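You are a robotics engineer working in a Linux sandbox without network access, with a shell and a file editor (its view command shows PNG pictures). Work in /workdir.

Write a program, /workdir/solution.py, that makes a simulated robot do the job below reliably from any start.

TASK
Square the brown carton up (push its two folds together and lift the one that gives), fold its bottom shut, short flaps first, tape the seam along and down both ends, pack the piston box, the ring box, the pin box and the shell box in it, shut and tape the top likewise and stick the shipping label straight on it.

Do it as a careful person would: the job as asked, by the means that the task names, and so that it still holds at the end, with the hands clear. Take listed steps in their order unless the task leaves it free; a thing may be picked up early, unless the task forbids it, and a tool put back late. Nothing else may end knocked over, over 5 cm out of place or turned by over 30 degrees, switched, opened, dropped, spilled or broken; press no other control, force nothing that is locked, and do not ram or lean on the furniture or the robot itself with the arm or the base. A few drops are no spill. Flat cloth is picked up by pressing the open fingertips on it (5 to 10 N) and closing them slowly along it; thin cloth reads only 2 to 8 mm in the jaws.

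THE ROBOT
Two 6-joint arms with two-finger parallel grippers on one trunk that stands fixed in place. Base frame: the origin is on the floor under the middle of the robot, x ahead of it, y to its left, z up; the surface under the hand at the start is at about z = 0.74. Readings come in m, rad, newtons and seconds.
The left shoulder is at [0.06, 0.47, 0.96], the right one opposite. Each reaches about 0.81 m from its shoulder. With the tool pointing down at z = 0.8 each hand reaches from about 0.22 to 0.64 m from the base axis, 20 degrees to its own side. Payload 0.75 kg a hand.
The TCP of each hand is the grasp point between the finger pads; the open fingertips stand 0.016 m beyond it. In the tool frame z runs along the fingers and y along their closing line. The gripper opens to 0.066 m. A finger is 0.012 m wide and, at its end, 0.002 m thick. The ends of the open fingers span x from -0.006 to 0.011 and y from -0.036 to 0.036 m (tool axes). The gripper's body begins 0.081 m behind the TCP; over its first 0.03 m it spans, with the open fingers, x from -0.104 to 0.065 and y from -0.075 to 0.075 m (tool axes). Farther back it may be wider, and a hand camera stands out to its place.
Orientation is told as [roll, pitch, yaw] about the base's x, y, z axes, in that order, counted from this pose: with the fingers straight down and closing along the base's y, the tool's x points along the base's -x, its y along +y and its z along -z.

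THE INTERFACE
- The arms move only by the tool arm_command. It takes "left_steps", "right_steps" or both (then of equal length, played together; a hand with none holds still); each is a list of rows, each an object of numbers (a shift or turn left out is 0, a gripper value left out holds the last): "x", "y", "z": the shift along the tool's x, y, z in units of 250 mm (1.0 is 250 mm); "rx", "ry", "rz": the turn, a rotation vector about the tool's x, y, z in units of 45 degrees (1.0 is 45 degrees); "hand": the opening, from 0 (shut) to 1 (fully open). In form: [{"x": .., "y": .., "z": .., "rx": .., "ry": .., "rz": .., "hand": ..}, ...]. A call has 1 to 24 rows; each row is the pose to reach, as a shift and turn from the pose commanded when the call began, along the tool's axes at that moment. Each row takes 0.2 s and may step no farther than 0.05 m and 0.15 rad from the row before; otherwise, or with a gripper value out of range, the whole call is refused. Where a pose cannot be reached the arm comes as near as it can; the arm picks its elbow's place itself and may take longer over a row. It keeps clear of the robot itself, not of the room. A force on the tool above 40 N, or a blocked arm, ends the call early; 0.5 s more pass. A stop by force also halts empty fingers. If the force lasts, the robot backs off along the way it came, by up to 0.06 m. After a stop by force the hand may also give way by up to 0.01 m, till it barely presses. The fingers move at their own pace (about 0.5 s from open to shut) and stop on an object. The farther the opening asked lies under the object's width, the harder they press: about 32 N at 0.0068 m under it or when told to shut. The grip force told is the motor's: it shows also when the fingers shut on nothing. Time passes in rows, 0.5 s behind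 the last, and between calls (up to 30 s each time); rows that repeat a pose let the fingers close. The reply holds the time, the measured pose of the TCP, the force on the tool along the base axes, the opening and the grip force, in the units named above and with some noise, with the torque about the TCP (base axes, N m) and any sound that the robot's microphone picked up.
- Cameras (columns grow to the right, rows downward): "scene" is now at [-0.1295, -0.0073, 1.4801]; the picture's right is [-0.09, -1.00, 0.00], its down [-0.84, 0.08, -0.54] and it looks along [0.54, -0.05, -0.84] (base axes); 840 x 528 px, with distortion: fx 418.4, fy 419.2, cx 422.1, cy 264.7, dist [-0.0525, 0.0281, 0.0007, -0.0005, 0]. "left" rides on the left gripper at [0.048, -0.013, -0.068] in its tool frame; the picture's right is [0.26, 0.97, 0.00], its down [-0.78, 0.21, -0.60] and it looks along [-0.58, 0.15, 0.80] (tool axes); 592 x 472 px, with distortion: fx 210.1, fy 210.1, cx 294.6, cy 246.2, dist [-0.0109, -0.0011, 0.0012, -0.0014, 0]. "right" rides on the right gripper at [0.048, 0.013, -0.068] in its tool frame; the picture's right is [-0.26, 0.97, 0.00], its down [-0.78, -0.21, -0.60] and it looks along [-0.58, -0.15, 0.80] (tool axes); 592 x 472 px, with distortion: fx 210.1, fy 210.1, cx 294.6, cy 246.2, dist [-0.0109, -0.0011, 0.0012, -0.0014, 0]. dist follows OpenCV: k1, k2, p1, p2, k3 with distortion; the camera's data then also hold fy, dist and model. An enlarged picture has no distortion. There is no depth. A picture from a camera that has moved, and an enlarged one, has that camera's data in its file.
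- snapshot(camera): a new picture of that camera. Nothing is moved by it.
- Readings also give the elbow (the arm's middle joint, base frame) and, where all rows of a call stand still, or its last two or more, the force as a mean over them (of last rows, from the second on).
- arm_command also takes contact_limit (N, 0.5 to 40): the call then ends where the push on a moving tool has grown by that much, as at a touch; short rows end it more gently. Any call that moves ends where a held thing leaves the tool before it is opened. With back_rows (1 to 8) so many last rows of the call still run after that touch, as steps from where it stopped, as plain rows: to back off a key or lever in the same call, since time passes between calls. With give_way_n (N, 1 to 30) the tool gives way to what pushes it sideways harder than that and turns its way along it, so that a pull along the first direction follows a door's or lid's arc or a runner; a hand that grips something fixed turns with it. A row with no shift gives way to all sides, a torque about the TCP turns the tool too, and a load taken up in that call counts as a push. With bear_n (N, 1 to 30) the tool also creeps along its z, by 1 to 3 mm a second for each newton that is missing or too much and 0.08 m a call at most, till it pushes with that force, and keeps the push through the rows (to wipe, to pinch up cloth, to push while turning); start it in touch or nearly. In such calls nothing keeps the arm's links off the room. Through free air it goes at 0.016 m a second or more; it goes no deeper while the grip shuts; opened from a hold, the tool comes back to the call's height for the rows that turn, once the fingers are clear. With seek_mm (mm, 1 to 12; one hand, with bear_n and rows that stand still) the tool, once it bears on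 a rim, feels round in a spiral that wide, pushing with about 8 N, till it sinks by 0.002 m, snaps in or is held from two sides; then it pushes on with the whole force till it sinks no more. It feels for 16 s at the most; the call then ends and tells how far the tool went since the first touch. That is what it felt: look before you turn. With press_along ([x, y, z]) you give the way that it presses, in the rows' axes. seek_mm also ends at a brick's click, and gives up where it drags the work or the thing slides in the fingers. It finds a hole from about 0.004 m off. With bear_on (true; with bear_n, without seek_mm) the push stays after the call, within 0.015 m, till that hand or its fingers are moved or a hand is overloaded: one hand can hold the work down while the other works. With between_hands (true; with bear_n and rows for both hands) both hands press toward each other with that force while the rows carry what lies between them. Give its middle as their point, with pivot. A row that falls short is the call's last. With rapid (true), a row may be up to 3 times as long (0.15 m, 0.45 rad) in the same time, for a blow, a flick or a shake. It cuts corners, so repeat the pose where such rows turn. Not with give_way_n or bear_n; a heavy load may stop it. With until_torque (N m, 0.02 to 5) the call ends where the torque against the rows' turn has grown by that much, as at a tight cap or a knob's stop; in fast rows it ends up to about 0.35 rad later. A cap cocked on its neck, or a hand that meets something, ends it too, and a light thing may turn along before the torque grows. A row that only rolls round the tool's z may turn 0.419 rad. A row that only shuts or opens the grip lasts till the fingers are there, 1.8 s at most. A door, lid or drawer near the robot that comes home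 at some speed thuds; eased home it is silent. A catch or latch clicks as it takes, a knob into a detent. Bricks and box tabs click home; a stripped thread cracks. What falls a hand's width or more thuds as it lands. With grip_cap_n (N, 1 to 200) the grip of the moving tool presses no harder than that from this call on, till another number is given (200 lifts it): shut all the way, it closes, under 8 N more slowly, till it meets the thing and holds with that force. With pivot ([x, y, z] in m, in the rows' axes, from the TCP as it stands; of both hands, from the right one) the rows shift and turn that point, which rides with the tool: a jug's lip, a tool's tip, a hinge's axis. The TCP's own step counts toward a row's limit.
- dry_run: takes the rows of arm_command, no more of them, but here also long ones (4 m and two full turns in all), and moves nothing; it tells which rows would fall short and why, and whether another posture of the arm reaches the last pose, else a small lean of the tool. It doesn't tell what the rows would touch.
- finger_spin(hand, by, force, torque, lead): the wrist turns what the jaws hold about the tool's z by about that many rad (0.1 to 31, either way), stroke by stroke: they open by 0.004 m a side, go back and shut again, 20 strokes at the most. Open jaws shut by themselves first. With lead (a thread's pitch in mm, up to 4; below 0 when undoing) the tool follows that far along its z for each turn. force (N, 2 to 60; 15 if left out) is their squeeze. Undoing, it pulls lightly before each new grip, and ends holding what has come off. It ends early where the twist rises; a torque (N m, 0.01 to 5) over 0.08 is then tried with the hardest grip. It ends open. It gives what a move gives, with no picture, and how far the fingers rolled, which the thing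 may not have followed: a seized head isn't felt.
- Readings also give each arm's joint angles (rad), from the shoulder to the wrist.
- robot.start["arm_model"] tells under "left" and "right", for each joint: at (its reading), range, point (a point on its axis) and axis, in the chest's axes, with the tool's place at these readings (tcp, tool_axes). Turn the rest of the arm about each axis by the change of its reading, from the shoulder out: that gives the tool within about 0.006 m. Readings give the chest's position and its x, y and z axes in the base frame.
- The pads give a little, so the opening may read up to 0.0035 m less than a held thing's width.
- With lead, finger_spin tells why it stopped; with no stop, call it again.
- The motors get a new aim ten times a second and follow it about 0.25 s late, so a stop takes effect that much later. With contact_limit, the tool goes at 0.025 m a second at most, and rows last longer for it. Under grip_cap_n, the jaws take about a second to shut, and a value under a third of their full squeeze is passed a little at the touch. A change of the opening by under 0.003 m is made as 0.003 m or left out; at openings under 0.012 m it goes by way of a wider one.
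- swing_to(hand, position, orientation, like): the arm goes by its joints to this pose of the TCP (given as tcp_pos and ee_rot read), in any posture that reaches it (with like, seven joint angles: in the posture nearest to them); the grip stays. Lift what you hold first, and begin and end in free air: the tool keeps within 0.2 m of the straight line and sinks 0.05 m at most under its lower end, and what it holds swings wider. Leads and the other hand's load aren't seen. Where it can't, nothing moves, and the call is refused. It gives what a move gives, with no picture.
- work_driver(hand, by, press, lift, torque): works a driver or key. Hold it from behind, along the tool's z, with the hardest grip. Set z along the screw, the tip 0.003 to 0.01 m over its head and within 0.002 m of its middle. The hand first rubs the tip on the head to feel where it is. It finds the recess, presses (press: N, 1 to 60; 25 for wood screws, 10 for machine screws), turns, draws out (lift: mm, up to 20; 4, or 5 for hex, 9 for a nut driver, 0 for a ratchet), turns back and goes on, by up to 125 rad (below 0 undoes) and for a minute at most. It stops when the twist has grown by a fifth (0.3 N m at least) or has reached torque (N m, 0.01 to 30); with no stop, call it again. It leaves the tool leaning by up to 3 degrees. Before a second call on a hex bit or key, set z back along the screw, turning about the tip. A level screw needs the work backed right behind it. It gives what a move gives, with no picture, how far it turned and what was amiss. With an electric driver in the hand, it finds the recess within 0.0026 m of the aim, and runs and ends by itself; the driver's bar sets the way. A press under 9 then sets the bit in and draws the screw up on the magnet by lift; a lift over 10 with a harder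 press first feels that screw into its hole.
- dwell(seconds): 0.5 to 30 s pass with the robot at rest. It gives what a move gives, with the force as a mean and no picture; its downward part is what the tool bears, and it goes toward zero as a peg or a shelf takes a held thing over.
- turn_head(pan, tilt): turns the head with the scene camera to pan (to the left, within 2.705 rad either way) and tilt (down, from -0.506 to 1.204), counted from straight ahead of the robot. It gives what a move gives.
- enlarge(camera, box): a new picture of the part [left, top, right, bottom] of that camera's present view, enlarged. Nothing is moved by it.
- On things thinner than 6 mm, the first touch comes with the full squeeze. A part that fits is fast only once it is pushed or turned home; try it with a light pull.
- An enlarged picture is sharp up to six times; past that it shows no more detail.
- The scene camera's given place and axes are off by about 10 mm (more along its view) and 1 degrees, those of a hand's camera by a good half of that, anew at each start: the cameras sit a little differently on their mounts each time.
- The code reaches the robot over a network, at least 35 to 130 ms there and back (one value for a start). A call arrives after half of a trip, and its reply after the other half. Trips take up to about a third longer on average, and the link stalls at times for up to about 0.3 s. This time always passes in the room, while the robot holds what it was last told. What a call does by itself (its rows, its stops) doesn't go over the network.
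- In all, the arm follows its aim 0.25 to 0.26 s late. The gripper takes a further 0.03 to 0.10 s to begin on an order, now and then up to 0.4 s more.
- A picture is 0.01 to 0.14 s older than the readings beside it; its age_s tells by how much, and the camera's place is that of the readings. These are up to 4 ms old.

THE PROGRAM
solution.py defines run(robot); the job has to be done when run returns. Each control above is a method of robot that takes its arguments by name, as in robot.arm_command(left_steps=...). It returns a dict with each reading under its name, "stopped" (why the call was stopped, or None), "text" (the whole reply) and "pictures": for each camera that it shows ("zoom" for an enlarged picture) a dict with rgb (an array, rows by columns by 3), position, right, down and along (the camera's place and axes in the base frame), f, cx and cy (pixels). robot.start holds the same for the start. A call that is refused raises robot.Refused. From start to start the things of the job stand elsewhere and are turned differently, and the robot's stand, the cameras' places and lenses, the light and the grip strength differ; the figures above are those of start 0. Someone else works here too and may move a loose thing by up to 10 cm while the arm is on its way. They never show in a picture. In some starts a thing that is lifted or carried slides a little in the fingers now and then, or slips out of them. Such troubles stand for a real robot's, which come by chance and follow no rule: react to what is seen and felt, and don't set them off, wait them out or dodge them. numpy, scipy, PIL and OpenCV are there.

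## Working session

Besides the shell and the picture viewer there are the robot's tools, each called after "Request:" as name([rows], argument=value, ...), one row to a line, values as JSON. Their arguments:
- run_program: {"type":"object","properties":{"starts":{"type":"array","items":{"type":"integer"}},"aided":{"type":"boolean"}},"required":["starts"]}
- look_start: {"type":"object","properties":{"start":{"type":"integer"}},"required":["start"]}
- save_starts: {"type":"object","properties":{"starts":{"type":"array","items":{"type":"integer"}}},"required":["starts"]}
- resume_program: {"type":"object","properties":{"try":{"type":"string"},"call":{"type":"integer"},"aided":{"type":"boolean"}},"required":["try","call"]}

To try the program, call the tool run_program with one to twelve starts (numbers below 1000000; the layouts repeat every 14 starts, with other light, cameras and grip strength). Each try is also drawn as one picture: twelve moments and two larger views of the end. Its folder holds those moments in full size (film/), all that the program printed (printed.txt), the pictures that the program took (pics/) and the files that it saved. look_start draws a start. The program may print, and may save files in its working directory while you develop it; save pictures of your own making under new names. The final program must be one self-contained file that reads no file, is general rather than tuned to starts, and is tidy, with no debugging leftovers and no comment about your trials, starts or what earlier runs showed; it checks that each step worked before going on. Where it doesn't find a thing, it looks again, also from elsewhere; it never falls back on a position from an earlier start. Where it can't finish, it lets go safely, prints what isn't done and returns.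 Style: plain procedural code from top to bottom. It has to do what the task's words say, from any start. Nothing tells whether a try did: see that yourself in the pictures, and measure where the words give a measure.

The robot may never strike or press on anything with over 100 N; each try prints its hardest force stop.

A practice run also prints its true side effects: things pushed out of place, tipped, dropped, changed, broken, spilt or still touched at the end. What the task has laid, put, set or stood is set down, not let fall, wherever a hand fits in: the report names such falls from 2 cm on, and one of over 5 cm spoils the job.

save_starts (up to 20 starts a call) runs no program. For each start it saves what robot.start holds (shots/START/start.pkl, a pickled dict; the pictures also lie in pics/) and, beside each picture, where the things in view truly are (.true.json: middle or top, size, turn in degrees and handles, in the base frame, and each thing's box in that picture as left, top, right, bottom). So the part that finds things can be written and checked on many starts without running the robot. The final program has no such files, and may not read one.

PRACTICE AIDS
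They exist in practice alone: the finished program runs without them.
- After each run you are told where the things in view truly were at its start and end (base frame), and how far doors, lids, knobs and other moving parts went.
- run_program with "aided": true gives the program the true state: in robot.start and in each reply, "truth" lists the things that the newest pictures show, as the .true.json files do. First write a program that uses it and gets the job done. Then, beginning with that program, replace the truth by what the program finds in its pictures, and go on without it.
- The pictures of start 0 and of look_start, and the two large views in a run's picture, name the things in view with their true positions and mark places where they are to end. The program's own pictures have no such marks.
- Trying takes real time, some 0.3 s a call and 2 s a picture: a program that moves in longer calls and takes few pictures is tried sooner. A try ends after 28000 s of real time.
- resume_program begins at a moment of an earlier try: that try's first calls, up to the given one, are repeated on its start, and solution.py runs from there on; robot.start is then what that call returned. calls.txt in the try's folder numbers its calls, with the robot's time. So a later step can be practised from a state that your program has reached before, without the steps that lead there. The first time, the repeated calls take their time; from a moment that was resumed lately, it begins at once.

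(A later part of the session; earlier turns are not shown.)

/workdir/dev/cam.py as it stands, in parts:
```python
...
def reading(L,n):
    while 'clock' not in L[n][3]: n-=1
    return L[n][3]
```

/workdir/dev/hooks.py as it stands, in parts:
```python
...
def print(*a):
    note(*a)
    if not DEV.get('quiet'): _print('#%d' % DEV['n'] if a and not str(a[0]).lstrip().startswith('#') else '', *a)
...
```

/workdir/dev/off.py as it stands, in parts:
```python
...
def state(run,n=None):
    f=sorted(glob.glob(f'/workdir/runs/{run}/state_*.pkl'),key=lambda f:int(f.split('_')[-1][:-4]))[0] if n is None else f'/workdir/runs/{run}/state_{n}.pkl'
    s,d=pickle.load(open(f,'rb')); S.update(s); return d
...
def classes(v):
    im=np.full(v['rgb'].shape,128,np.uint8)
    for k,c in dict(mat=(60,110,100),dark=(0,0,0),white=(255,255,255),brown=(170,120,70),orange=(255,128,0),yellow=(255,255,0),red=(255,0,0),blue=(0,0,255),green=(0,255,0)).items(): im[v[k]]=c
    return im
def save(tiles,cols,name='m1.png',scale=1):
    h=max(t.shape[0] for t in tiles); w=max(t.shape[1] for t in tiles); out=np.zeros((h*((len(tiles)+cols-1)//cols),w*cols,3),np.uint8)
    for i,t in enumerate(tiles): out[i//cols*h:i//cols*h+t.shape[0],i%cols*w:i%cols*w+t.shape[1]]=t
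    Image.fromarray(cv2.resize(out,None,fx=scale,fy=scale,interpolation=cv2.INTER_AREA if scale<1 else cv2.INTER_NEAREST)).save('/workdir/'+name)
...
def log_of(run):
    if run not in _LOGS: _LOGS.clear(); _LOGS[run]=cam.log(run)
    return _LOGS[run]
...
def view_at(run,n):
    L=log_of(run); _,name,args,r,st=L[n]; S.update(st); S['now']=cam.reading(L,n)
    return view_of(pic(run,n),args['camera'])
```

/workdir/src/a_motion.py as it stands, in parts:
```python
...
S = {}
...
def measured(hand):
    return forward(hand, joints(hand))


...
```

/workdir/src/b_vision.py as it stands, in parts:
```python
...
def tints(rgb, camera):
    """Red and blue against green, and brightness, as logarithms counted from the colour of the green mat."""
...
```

```bash
cd /workdir
cat > /tmp/q.py <<'E'
exec(open('/workdir/dev/off.py').read())
tiles=[]
for run,n in (('058_start22',164),('058_start9',164),('058_start17',546)):
    state(run); L=log_of(run); v=view_at(run,n); print(run,L[n][1:3],measured(L[n][2]['camera'])[:3,2:].T,[ (m,L[m][2]['camera'][0]) for m in range(n-16,n) if L[m][1] in('snapshot','enlarge')]); tiles.append(v['rgb'])
state('058_start11'); L=log_of('058_start11'); ns=[n for n in range(190,222) if L[n][1]=='snapshot']; print([(n,L[n][2]['camera']) for n in ns])
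for n in ns[-5:][:1]+ns[-2:]: tiles.append(view_at('058_start11',n)['rgb'][:472,-592:])
save(tiles,3,scale=0.7)
E
python3 /tmp/q.py && echo ok
```

```text
058_start22 ('snapshot', {'camera': 'right'}) [[ 0.711  0.011 -0.704]
 [ 0.601 -0.087  0.828]] [(155, 's'), (156, 's'), (157, 's'), (158, 's'), (162, 'r')]
058_start9 ('snapshot', {'camera': 'left'}) [[ 0.446 -0.228 -0.865]
 [ 0.598  0.155  0.883]] [(149, 's'), (150, 's'), (151, 's'), (153, 's'), (156, 's'), (159, 'l'), (160, 'l')]
058_start17 ('snapshot', {'camera': 'right'}) [[ 0.005 -0.005 -1.   ]
 [ 0.297 -0.662  0.893]] [(530, 's'), (531, 's'), (533, 's'), (534, 's'), (540, 's'), (541, 's'), (542, 's'), (543, 's')]
[(192, 'scene'), (195, 'scene'), (202, 'scene'), (204, 'scene'), (207, 'scene'), (211, 'scene'), (216, 'left'), (220, 'right')]
ok
```

View /workdir/m1.png

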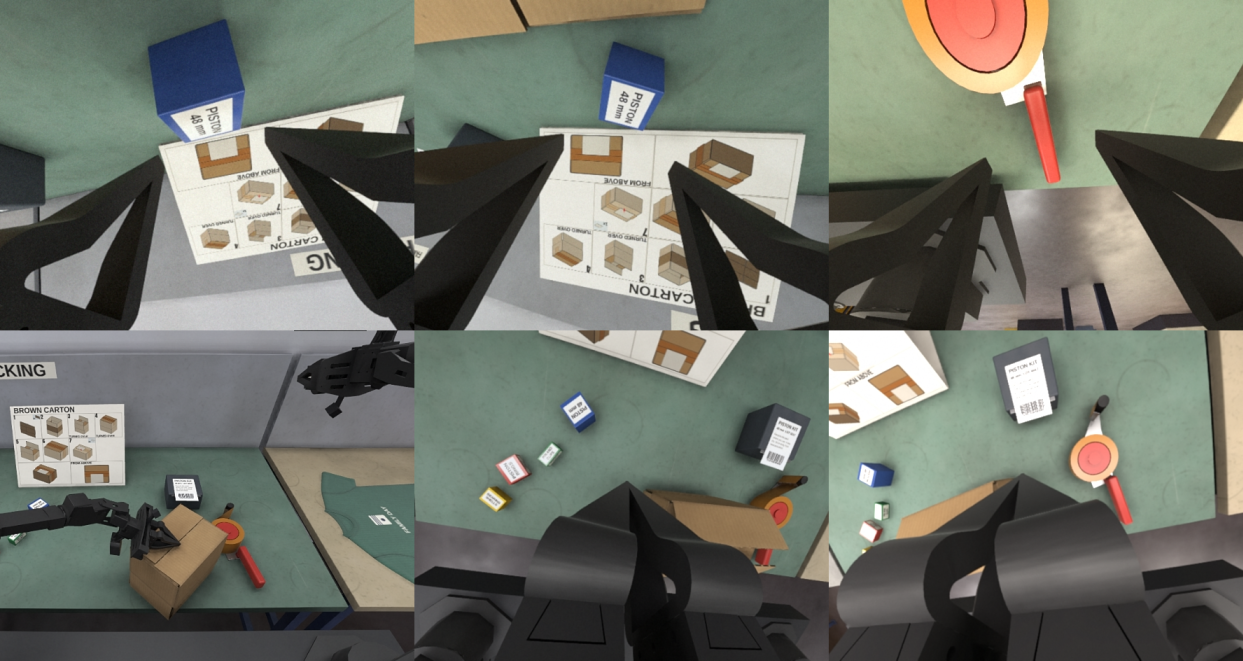

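```bash
cd /workdir && grep -B4 -m1 "cannot reach" runs/058_start10/notes.txt | cut -c1-160; grep -B4 -m1 "cannot reach" runs/058_start13/notes.txt | cut -c1-160; grep plan runs/058_start1[03]/notes.txt; cat > /tmp/q.py <<'E'
exec(open('/workdir/dev/off.py').read())
tiles=[]
for run,n in (('058_start17',546),('058_start11',220),('058_start11',221)):
    state(run); v=view_at(run,n); tiles.append(classes(v)[:472,:700]); 
    r,b,l=tints(v['rgb'],'right'); print(S['mat tint'],v['rgb'].shape)
    for name in ('orange','red','warm'): print(name,v[name].sum(),end=' ')
state('058_start17'); v=view_at('058_start17',546); r,b,l=tints(v['rgb'],'right')
for p in ((130,60),(250,125),(290,40),(200,40),(305,190),(400,100)): print(p,v['rgb'][p[1],p[0]],np.round([r[p[1],p[0]],b[p[1],p[0]],l[p[1],p[0]]],2))
v=view_at('058_start11',220); r,b,l=tints(v['rgb'],'right')
for p in ((352,190),(378,190),(412,240),(450,150)): print(p,v['rgb'][p[1],p[0]],np.round([r[p[1],p[0]],b[p[1],p[0]],l[p[1],p[0]]],2))
for run,a in (('058_start10',495),('058_start13',216)):
    L=log_of(run)
    for n in range(a-7,a+1):
        _,nm,args,r,st=L[n]; S.update(st); S['now']=cam.reading(L,n); print(n,nm[:4],list(args)[:1],np.round(S['q']['right'],2),measured('right')[:3,3])
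save(tiles,3,scale=0.6)
E
python3 /tmp/q.py && echo ok
```

```text
    pin box [-29   9  19] yaw -1 tilt 0 
    shell box [-24  47  21] yaw -1 tilt 7 
MARK 452 shut_and_tape  t=737
  #460 fold_short_flaps STOPPED: stopped in row 2 (right hand): the held thing left the tool; the commanded pose is now the
shut and tape: the right arm cannot reach
MARK 155 stand_up  t=280
#173 =  [0.308, 0.019, 0.866] -91.0 90
MARK 173 shut_and_tape  t=303
  #181 fold_short_flaps STOPPED: stopped in row 2 (left hand): the held thing left the tool; the commanded pose is now the 
shut and tape: the right arm cannot reach
runs/058_start10/notes.txt:plan (0.405 0.060 -90) (0.380 0.020 -90) (0.365 -0.150 -46)
runs/058_start13/notes.txt:plan (0.405 0.100 -90) (0.380 0.020 -90) (0.350 -0.150 -49)
{'scene': array([-0.119, -0.162,  5.024], dtype=float32), 'right': array([-0.093, -0.195,  5.226], dtype=float32)} (472, 592, 3)
orange 979 red 5321 warm 20622 {'scene': array([-0.173, -0.085,  4.799], dtype=float32), 'right': array([-0.131, -0.116,  5.118], dtype=float32)} (472, 592, 3)
orange 244 red 1076 warm 10820 Traceback (most recent call last):
  File "/tmp/q.py", line 4, in <module>
    state(run); v=view_at(run,n); tiles.append(classes(v)[:472,:700]);
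                  ~~~~~~~^^^^^^^
  File "<string>", line 49, in view_at
  File "<string>", line 46, in pic
ValueError: 221 is not in list
```

View /workdir/m1.png

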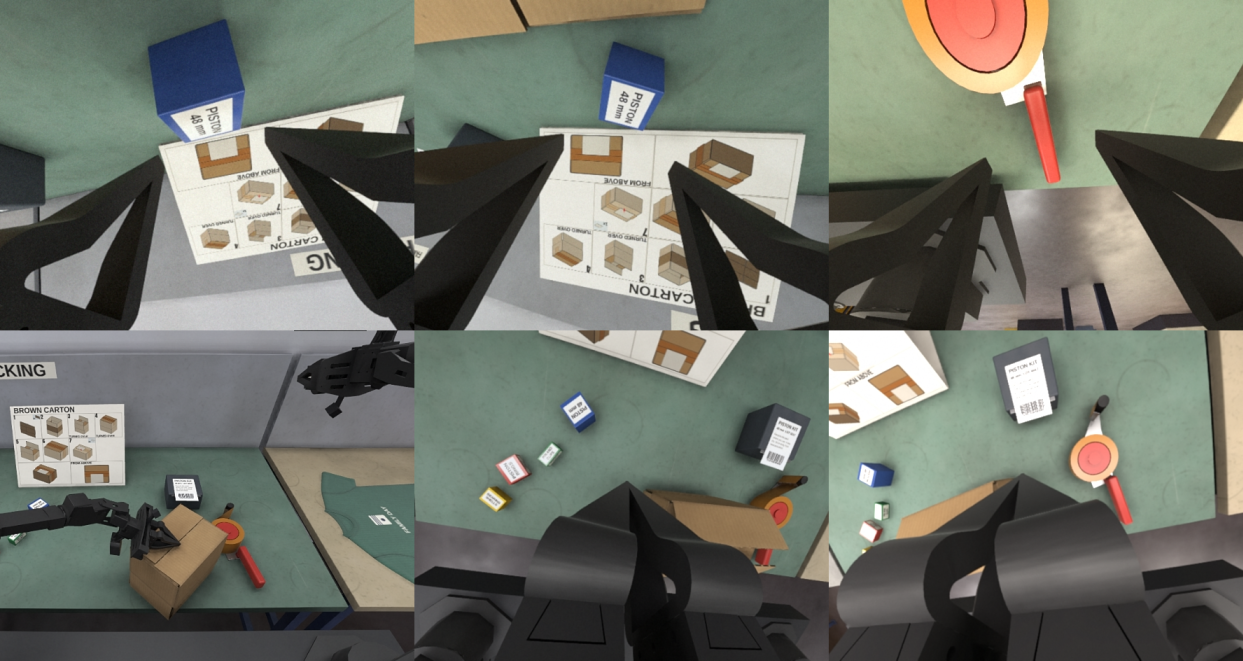

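```bash
cd /workdir && sed -i "s/,('058_start11',221))/,)/; s/^    r,b,l=tints(v\['rgb'\],'right'); print.*//; s/^    for name in.*//" /tmp/q.py && python3 /tmp/q.py && echo ok
```

```text
(130, 60) [254 193 112] [ 0.35 -0.31  0.08]
(250, 125) [255 227 172] [ 0.2  -0.07  0.23]
(290, 40) [254 196 111] [ 0.35 -0.34  0.09]
(200, 40) [254 134 112] [ 0.7   0.02 -0.27]
(305, 190) [236  93  77] [ 0.98  0.02 -0.61]
(400, 100) [164 179 147] [0.01 0.01 0.  ]
(352, 190) [255 205 161] [ 0.34 -0.12  0.24]
(378, 190) [254 143 136] [ 0.68  0.07 -0.1 ]
(412, 240) [246 107 100] [ 0.93  0.05 -0.38]
(450, 150) [145 166 146] [ 0.   -0.    0.04]
488 arm_ ['left_steps'] [ 0.92  0.12  2.33 -0.7   0.16 -2.31] [ 0.317 -0.164  0.861]
489 arm_ ['left_steps'] [ 0.92  0.12  2.33 -0.7   0.16 -2.31] [ 0.317 -0.164  0.861]
490 arm_ ['right_steps'] [ 0.95 -0.21  2.34 -0.28  0.43 -2.72] [ 0.29  -0.189  0.942]
491 arm_ ['right_steps'] [ 0.35 -0.35  1.6  -0.28  0.43 -2.72] [ 0.476 -0.339  1.336]
492 snap ['camera'] [ 0.35 -0.35  1.6  -0.28  0.43 -2.72] [ 0.476 -0.339  1.336]
493 enla ['camera'] [ 0.35 -0.35  1.6  -0.28  0.43 -2.72] [ 0.476 -0.339  1.336]
494 snap ['camera'] [ 0.35 -0.35  1.6  -0.28  0.43 -2.72] [ 0.476 -0.339  1.336]
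495 enla ['camera'] [ 0.35 -0.35  1.6  -0.28  0.43 -2.72] [ 0.476 -0.339  1.336]
209 arm_ ['left_steps'] [ 0.95 -0.09  2.28 -0.27  0.41 -2.75] [ 0.304 -0.165  0.933]
210 arm_ ['left_steps'] [ 0.95 -0.09  2.28 -0.27  0.41 -2.75] [ 0.305 -0.165  0.933]
211 arm_ ['right_steps'] [ 0.98 -0.36  2.21 -0.19  0.7  -2.83] [ 0.276 -0.192  1.015]
212 arm_ ['right_steps'] [ 0.35 -0.35  1.6  -0.19  0.7  -2.83] [ 0.464 -0.346  1.284]
213 snap ['camera'] [ 0.35 -0.35  1.6  -0.19  0.7  -2.83] [ 0.464 -0.346  1.284]
214 enla ['camera'] [ 0.35 -0.35  1.6  -0.19  0.7  -2.83] [ 0.464 -0.346  1.284]
215 snap ['camera'] [ 0.35 -0.35  1.6  -0.19  0.7  -2.83] [ 0.464 -0.346  1.284]
216 enla ['camera'] [ 0.35 -0.35  1.6  -0.19  0.7  -2.83] [ 0.464 -0.346  1.284]
ok
```

```bash
cd /workdir && ls && wc -l src/*.py && cat src/a_motion.py
```

```text
__pycache__
dev
m1.png
m2.png
pics
runs
shots
solution.py
src
start0
  397 src/a_motion.py
  579 src/b_vision.py
  145 src/c_paths.py
  486 src/d_steps.py
  232 src/e_tape.py
  107 src/f_pack.py
   98 src/g_label.py
   41 src/h_run.py
 2085 total
"""Erect, tape, pack, shut and label a carton with two soft arms."""
import itertools

import cv2
import numpy as np
from scipy.spatial.transform import Rotation

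HANDS = ('left', 'right')
SIDE = {'left': -1.0, 'right': 1.0}
TABLE = 0.74
DOWN = np.diag([-1.0, 1.0, -1.0])
TIP = 0.016
OPEN = 0.066
UPPER_ARM, ARM_OFFSET, FOREARM, HAND_LENGTH = 0.3059, 0.1970, 0.3, 0.1998
JOINT_RANGE = np.array([[-3.05, 3.05], [-1.81, 1.22], [0.4, 2.85], [-3.05, 3.05], [-1.83, 2.19], [-3.05, 3.05]])
PARKED = np.array([0.35, -0.35, 1.6])
# Degrees that each joint yields per newton metre, and degrees that friction holds it back.
OWN_SAG = np.array([0.0, 0.179, 0.07, 0.39, 0.162, 0.0])
LOAD_SAG = np.array([0.35, 0.25, 0.25, 0.7, 0.35, 3.0])
LINK_FLEX = np.array([0.0, 0.02, 0.0, 0.15, 0.15, 0.0])
JOINT_FRICTION = np.array([0.174, 0.31, 0.12, 0.2, 0.25, 0.18])
GEAR_FRICTION = np.array([0.0, 0.096, 0.068, 0.005, 0.036, 0.0])
SHOULDER_STRENGTH = 12.2
NO_LOAD = (0.0, np.zeros(3))

S = {}


class Trouble(Exception):
    """A step that did not work."""


# ---------------------------------------------------------------- geometry

def vec(*a):
    return np.array(a, float)


def unit(v):
    return np.asarray(v, float) / np.linalg.norm(v)


def cos(degrees):
    return np.cos(np.radians(degrees))


def sin(degrees):
    return np.sin(np.radians(degrees))


def wrap(degrees, period=360):
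    return (degrees + period / 2) % period - period / 2


def rot(axis, degrees):
    axis = np.eye(3)['xyz'.index(axis)] if isinstance(axis, str) else unit(axis)
    return cv2.Rodrigues(axis * np.radians(degrees))[0]


def pose(p=(0, 0, 0), R=None):
    T = np.eye(4)
    T[:3, 3] = p
    if R is not None:
        T[:3, :3] = R
    return T


def nudge(v):
    return pose(v[:3], cv2.Rodrigues(np.array(v[3:6], float))[0])


def spot(x, y, yaw, height=0.0):
    return pose((x, y, TABLE + height), rot('z', yaw))


def heading(v):
    return np.degrees(np.arctan2(v[1], v[0]))


def inv(T):
    return pose(-T[:3, :3].T @ T[:3, 3], T[:3, :3].T)


def apply(T, P):
    return np.asarray(P, float) @ T[:3, :3].T + T[:3, 3]


def shifted(T, d):
    return pose(T[:3, 3] + d, T[:3, :3])


def raised(T, height):
    return shifted(T, (0, 0, height))


def turn_between(A, B):
    return Rotation.from_matrix(A[:3, :3].T @ B[:3, :3]).as_rotvec()


def blend(A, B, t):
    return pose(A[:3, 3] + t * (B[:3, 3] - A[:3, 3]), A[:3, :3] @ cv2.Rodrigues(t * turn_between(A, B))[0])


def axes(z, y=None, x=None):
    z = unit(z)
    y = unit(np.cross(z, np.cross(y, z) if x is None else x))
    return np.c_[np.cross(y, z), y, z]


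def at_tip(p, R):
    return pose(np.asarray(p, float) - R[:, 2] * TIP, R)


# ---------------------------------------------------------------- the arms' model

def shoulder(hand):
    return vec(0.06, -0.47 * SIDE[hand], 0.96)


def forward(hand, q):
    s, d = SIDE[hand], np.degrees(q)
    turned = rot('z', s * d[0])
    elbow = shoulder(hand) + turned @ rot('y', d[1] + np.degrees(ARM_OFFSET))[:, 2] * UPPER_ARM
    forearm = turned @ rot('y', d[1] + d[2])
    R = forearm @ rot('z', s * d[3]) @ rot('y', d[4]) @ rot('z', s * d[5])
    return pose(elbow + forearm[:, 2] * FOREARM + R[:, 2] * HAND_LENGTH, R)


def solve(hand, T, wrist):
    """Joint angles for a tool pose, with the wrist bent one way (1) or the other (-1); None if out of reach."""
    s = SIDE[hand]
    w = T[:3, 3] - T[:3, 2] * HAND_LENGTH - shoulder(hand)
    c = (w @ w - UPPER_ARM ** 2 - FOREARM ** 2) / (2 * UPPER_ARM * FOREARM)
    if abs(c) > 1:
        return None
    bend, turn = np.arccos(c), np.arctan2(w[1], w[0])
    upper = np.arctan2(np.hypot(w[0], w[1]), w[2]) - np.arctan2(FOREARM * np.sin(bend), UPPER_ARM + FOREARM * c)
    M = (rot('z', np.degrees(turn)) @ rot('y', np.degrees(upper + bend))).T @ T[:3, :3]
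    return vec(s * turn, upper - ARM_OFFSET, bend + ARM_OFFSET, s * np.arctan2(wrist * M[1, 2], wrist * M[0, 2]),
               wrist * np.arccos(np.clip(M[2, 2], -1, 1)), s * np.arctan2(wrist * M[2, 1], -wrist * M[2, 0]))


def weight_torques(hand, q, load=NO_LOAD):
    """The torques on the joints from the arm's own weight and from its load."""
    def energy(q):
        T = forward(hand, q)
        own = 2.0 * UPPER_ARM * np.cos(q[1] + ARM_OFFSET) + 1.66 * FOREARM * np.cos(q[1] + q[2]) + 0.108 * T[2, 2]
        return 9.81 * vec(own, load[0] * apply(T, load[1])[2])

    return ((np.array([energy(q + d) for d in 1e-4 * np.eye(6)]) - energy(q)) / 1e-4).T


def read_joints(hand):
    return np.delete(S['now'][hand + '_joint angles'], 2)


def joints(hand):
    """The true posture: the motors' readings with their offsets and the links' flex."""
    q = read_joints(hand)
    return q + S['offset'][hand] - np.radians(LINK_FLEX * weight_torques(hand, q, S['load'][hand]).sum(0))


def measured(hand):
    return forward(hand, joints(hand))


def lead(hand, q):
    """The pose to command so that the soft arm comes to the posture q, which becomes its aim."""
    S['way'][hand] = np.clip(S['way'][hand] + (q - S['q'][hand]) / 0.002, -1, 1)
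    S['q'][hand], S['aim'][hand] = q, forward(hand, q)
    own, load = weight_torques(hand, q, S['load'][hand])
    friction = 0.9 * S['way'][hand] * (JOINT_FRICTION + GEAR_FRICTION * np.abs(own + load))
    lag = OWN_SAG * own + LOAD_SAG * load + LINK_FLEX * (own + load) + friction
    return forward(hand, q - S['offset'][hand] + np.radians(lag))


def pressing(hand, T, force, point):
    """The aim at which the soft arm, held at T by what it touches, pushes with this force at this point."""
    q = solve(hand, T, np.sign(S['q'][hand][4]))
    if q is None:
        raise Trouble('the %s arm cannot reach' % hand)
    local = apply(inv(T), point)
    torque = np.array([(apply(forward(hand, q + d), local) - point) @ force for d in 1e-4 * np.eye(6)]) / 1e-4
    return forward(hand, q + np.radians(LOAD_SAG * torque))


def best_posture(hand, path):
    """The posture at the path's first pose from which all of it can be followed, and its room to the joint limits."""
    poses = path[:1]
    for A, B in zip(path, path[1:]):
        n = int(np.ceil(row_count(A, B, 0.2, 1.0)))
        poses += [blend(A, B, (k + 1) / n) for k in range(n)]
    best = (None, -9.0)
    for wrist in (np.sign(S['q'][hand][4]), -np.sign(S['q'][hand][4])):
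        qs = [solve(hand, T, wrist) for T in poses]
        if any(q is None for q in qs):
            break
        qs = np.unwrap(qs, axis=0)
        room = min((qs - JOINT_RANGE[:, 0]).min(), (JOINT_RANGE[:, 1] - qs).min(),
                   0.9 - np.abs(np.diff(qs, axis=0)).max(initial=0))
        if room > best[1] and best[1] < 0.15:
            best = (qs[0], room)
    return best


def gripper_points(width):
    """Points on the outside of the fingers, the rail, the two cameras and the wrist, in tool axes."""
    half = width / 2
    sections = [((-0.002, 0.009), half + 0.002, TIP), ((-0.011, 0.015), half + 0.012, -0.01),
                ((-0.018, 0.021), half + 0.02, -0.032), ((-0.027, 0.027), min(0.075, half + 0.03), -0.055),
                ((-0.025, 0.025), 0.075, -0.081), ((-0.025, 0.025), 0.04, -0.081), ((-0.025, 0.025), 0.075, -0.104),
                ((0.04, 0.064), 0.03, -0.068), ((0.04, 0.064), 0.03, -0.1), ((-0.104, -0.065), 0.025, -0.1),
                ((-0.112, -0.06), 0.025, -0.145), ((-0.035, 0.035), 0.035, -0.17), ((-0.035, 0.035), 0.04, -0.23)]
    return np.array([(x, s * y, z) for xs, y, z in sections for x in xs for s in (-1, 0, 1) if s or z < -0.06])


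def distance_to(points, solid):
    """How far the nearest of these points is from a solid, which is a pose and three half sizes."""
    d = np.abs(apply(inv(solid[0]), points)) - solid[1]
    return (np.linalg.norm(np.maximum(d, 0), axis=1) + np.minimum(d.max(1), 0)).min()


def clearance(path, width, solids=()):
    """The least gap between the gripper on this path and the solids, the robot itself and the table."""
    local = gripper_points(width)
    points = np.vstack([apply(T, local) for T in path])
    robot = [(pose((-0.325, 0, 0.536)), vec(0.5, 1.0, 0.3))] + [(pose(shoulder(hand)), vec(0.09, 0.1, 0.13)) for hand in HANDS]
    body = points[np.tile(local[:, 2] < -0.02, len(path))]
    return min([body[:, 2].min() - TABLE] + [distance_to(points, solid) for solid in (*robot, *solids)])


def margin(hand, path, width=OPEN, solids=()):
    """How comfortable a path is: 1 with ample room for the joints and the gripper, below 0 if it cannot be done."""
    gap = clearance(path, width, solids) / 0.015
    return gap if gap < 0 else min(1.0, gap, best_posture(hand, path)[1] / 0.15)


def choose(options, score):
    """The first of the options that is comfortable, else the best that can be done at all."""
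    best, best_score = None, 0.0
    for option in options:
        value = score(option)
        if value > best_score + 0.05:
            best, best_score = option, value
        if best_score > 0.95:
            break
    if best is None:
        raise Trouble('no free way for the arms')
    return best


# ---------------------------------------------------------------- moving

def call(name, **args):
    try:
        reply = getattr(S['robot'], name)(**args)
    except S['robot'].Refused as refusal:
        halted()
        raise Trouble('%s was refused: %s' % (name, refusal)) from refusal
    if 'clock' in reply:
        S['now'] = reply
    S['heard'] += ' '.join(line for line in reply['text'].split('\n') if 'heard' in line)
    return reply


def halted():
    """At the start and after a stop, the command of each arm is about the pose that it reads."""
    S['adrift'] = set(HANDS)
    for hand in HANDS:
        turn = Rotation.from_euler('xyz', S['now'][hand + '_ee_rot']).as_matrix()
        S['sent'][hand] = pose(S['now'][hand + '_tcp_pos'], turn @ DOWN)
        S['q'][hand], S['aim'][hand] = joints(hand), measured(hand)


def row_count(A, B, speed, turn):
    return max(np.linalg.norm(B[:3, 3] - A[:3, 3]) / speed, np.linalg.norm(turn_between(A, B)) / turn) / 0.2


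def play(paths, grips=None, **options):
    """Lead the arms through rows of postures, 24 to a call. Returns why they stopped, or None."""
    rows = {hand: [] for hand in paths}
    last = {hand: S['sent'][hand] for hand in paths}
    for postures in zip(*paths.values()):
        to = {hand: lead(hand, q) for hand, q in zip(paths, postures)}
        n = max(1, int(np.ceil(max(row_count(last[hand], to[hand], 0.24, 0.72) for hand in paths))))
        for hand in paths:
            rows[hand] += [blend(last[hand], to[hand], (k + 1) / n) for k in range(n)]
        last = to
    for first in range(0, len(rows[hand]), 24):
        args = {hand + '_steps': [] for hand in paths}
        for hand in paths:
            for T in rows[hand][first:first + 24]:
                d = inv(S['sent'][hand]) @ T
                values = np.r_[d[:3, 3] / 0.25, turn_between(np.eye(4), d) / (np.pi / 4)]
                row = dict(zip(('x', 'y', 'z', 'rx', 'ry', 'rz'), values.tolist()))
                if grips and hand in grips:
                    row['hand'] = float(np.clip(grips[hand] / OPEN, 0, 1))
                args[hand + '_steps'].append(row)
            S['sent'][hand] = T
        reply = call('arm_command', **args, **options)
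        stopped = reply['stopped'] or ('a pose was out of reach' if 'out of reach' in reply['text'] else None)
        if stopped:
            halted()
            return stopped
    return None


def move(goals, speed=0.15, grips=None, turn=0.5, **options):
    """Straight moves through the given poses, all hands in step. Returns why they stopped, or None."""
    goals = {hand: goal if isinstance(goal, list) else [goal] for hand, goal in goals.items()}
    last = {hand: S['aim'][hand] for hand in goals}
    paths = {hand: [S['q'][hand]] for hand in goals}
    for i in range(max(len(goal) for goal in goals.values())):
        to = {hand: goal[min(i, len(goal) - 1)] for hand, goal in goals.items()}
        n = max(1, int(np.ceil(max(row_count(last[hand], to[hand], speed, turn) for hand in goals))))
        for hand, path in paths.items():
            for k in range(n):
                q = solve(hand, blend(last[hand], to[hand], (k + 1) / n), np.sign(path[-1][4]))
                if q is None:
                    raise Trouble('the %s arm cannot reach' % hand)
                path.append(np.unwrap([path[-1], q], axis=0)[1])
        last = to
    return play({hand: path[1:] for hand, path in paths.items()}, grips, **options)


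def swing(goals, speed=0.22, grips=None):
    """Move through the given postures along straight lines in joint space, all hands in step."""
    paths = {}
    for hand, postures in goals.items():
        path = [S['q'][hand]]
        for q in np.atleast_2d(postures):
            line = [forward(hand, between) for between in np.linspace(path[-1], q, 7)]
            n = sum(row_count(A, B, speed, 0.65) for A, B in zip(line, line[1:]))
            n = max(1, int(np.ceil(max(n, np.abs(q - path[-1]).max() / 0.16))))
            path += list(np.linspace(path[-1], q, n + 1)[1:])
        paths[hand] = path[1:]
    n = max(len(path) for path in paths.values())
    stopped = play({hand: path + path[-1:] * (n - len(path)) for hand, path in paths.items()}, grips)
    for hand in goals:
        if not stopped and (hand in S['adrift'] or np.abs(joints(hand) - S['q'][hand]).max() > 0.15):
            anchor(hand)
    return stopped


def anchor(hand):
    """Tell the arm its aim and posture in absolute terms, since rows only count from the last command."""
    T = lead(hand, S['q'][hand])
    call('swing_to', hand=hand, position=T[:3, 3].tolist(), like=np.insert(S['q'][hand], 2, 0.0).tolist(),
         orientation=Rotation.from_matrix(T[:3, :3] @ DOWN).as_euler('xyz').tolist())
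    S['sent'][hand] = T
    S['adrift'].discard(hand)


def parking(q):
    return np.r_[PARKED, q[3:]]


def parked(hand):
    return np.abs(S['q'][hand][:3] - PARKED).max() < 0.05


def park(*hands):
    """Take the hands up and aside, out of the head camera's way."""
    away = [hand for hand in hands or HANDS if not parked(hand)]
    if away:
        swing({hand: parking(S['q'][hand]) for hand in away})


def route(hand, q):
    """Postures that lead to q: directly if the gripper keeps its height, else by way of the parking place."""
    now = S['q'][hand]
    points = gripper_points(OPEN)
    for postures in ([q], [parking(q), q], [parking(now), q]):
        line = np.vstack([np.linspace(a, b, 9) for a, b in zip([now] + postures, postures)])
        lows = [apply(forward(hand, between), points)[:, 2].min() for between in line]
        if min(lows) > min(lows[0], lows[-1], TABLE + 0.28) - 0.01:
            return postures
    return [parking(now), parking(q), q]


def goto(paths, grips=None):
    """Bring each hand to the first pose of its path, in a posture from which it can follow the rest."""
    goals = {}
    for hand, path in paths.items():
        q, room = best_posture(hand, path)
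        if room < 0:
            raise Trouble('the %s arm cannot reach' % hand)
        goals[hand] = route(hand, q)
    if swing(goals, grips=grips):
        raise Trouble('a hand met something on its way')


def squeeze(widths, **options):
    """Work the grippers while the arms stand still."""
    rows = {hand + '_steps': [{'hand': float(np.clip(width / OPEN, 0, 1))}] * 4 for hand, width in widths.items()}
    if call('arm_command', **rows, **options)['stopped']:
        halted()
```

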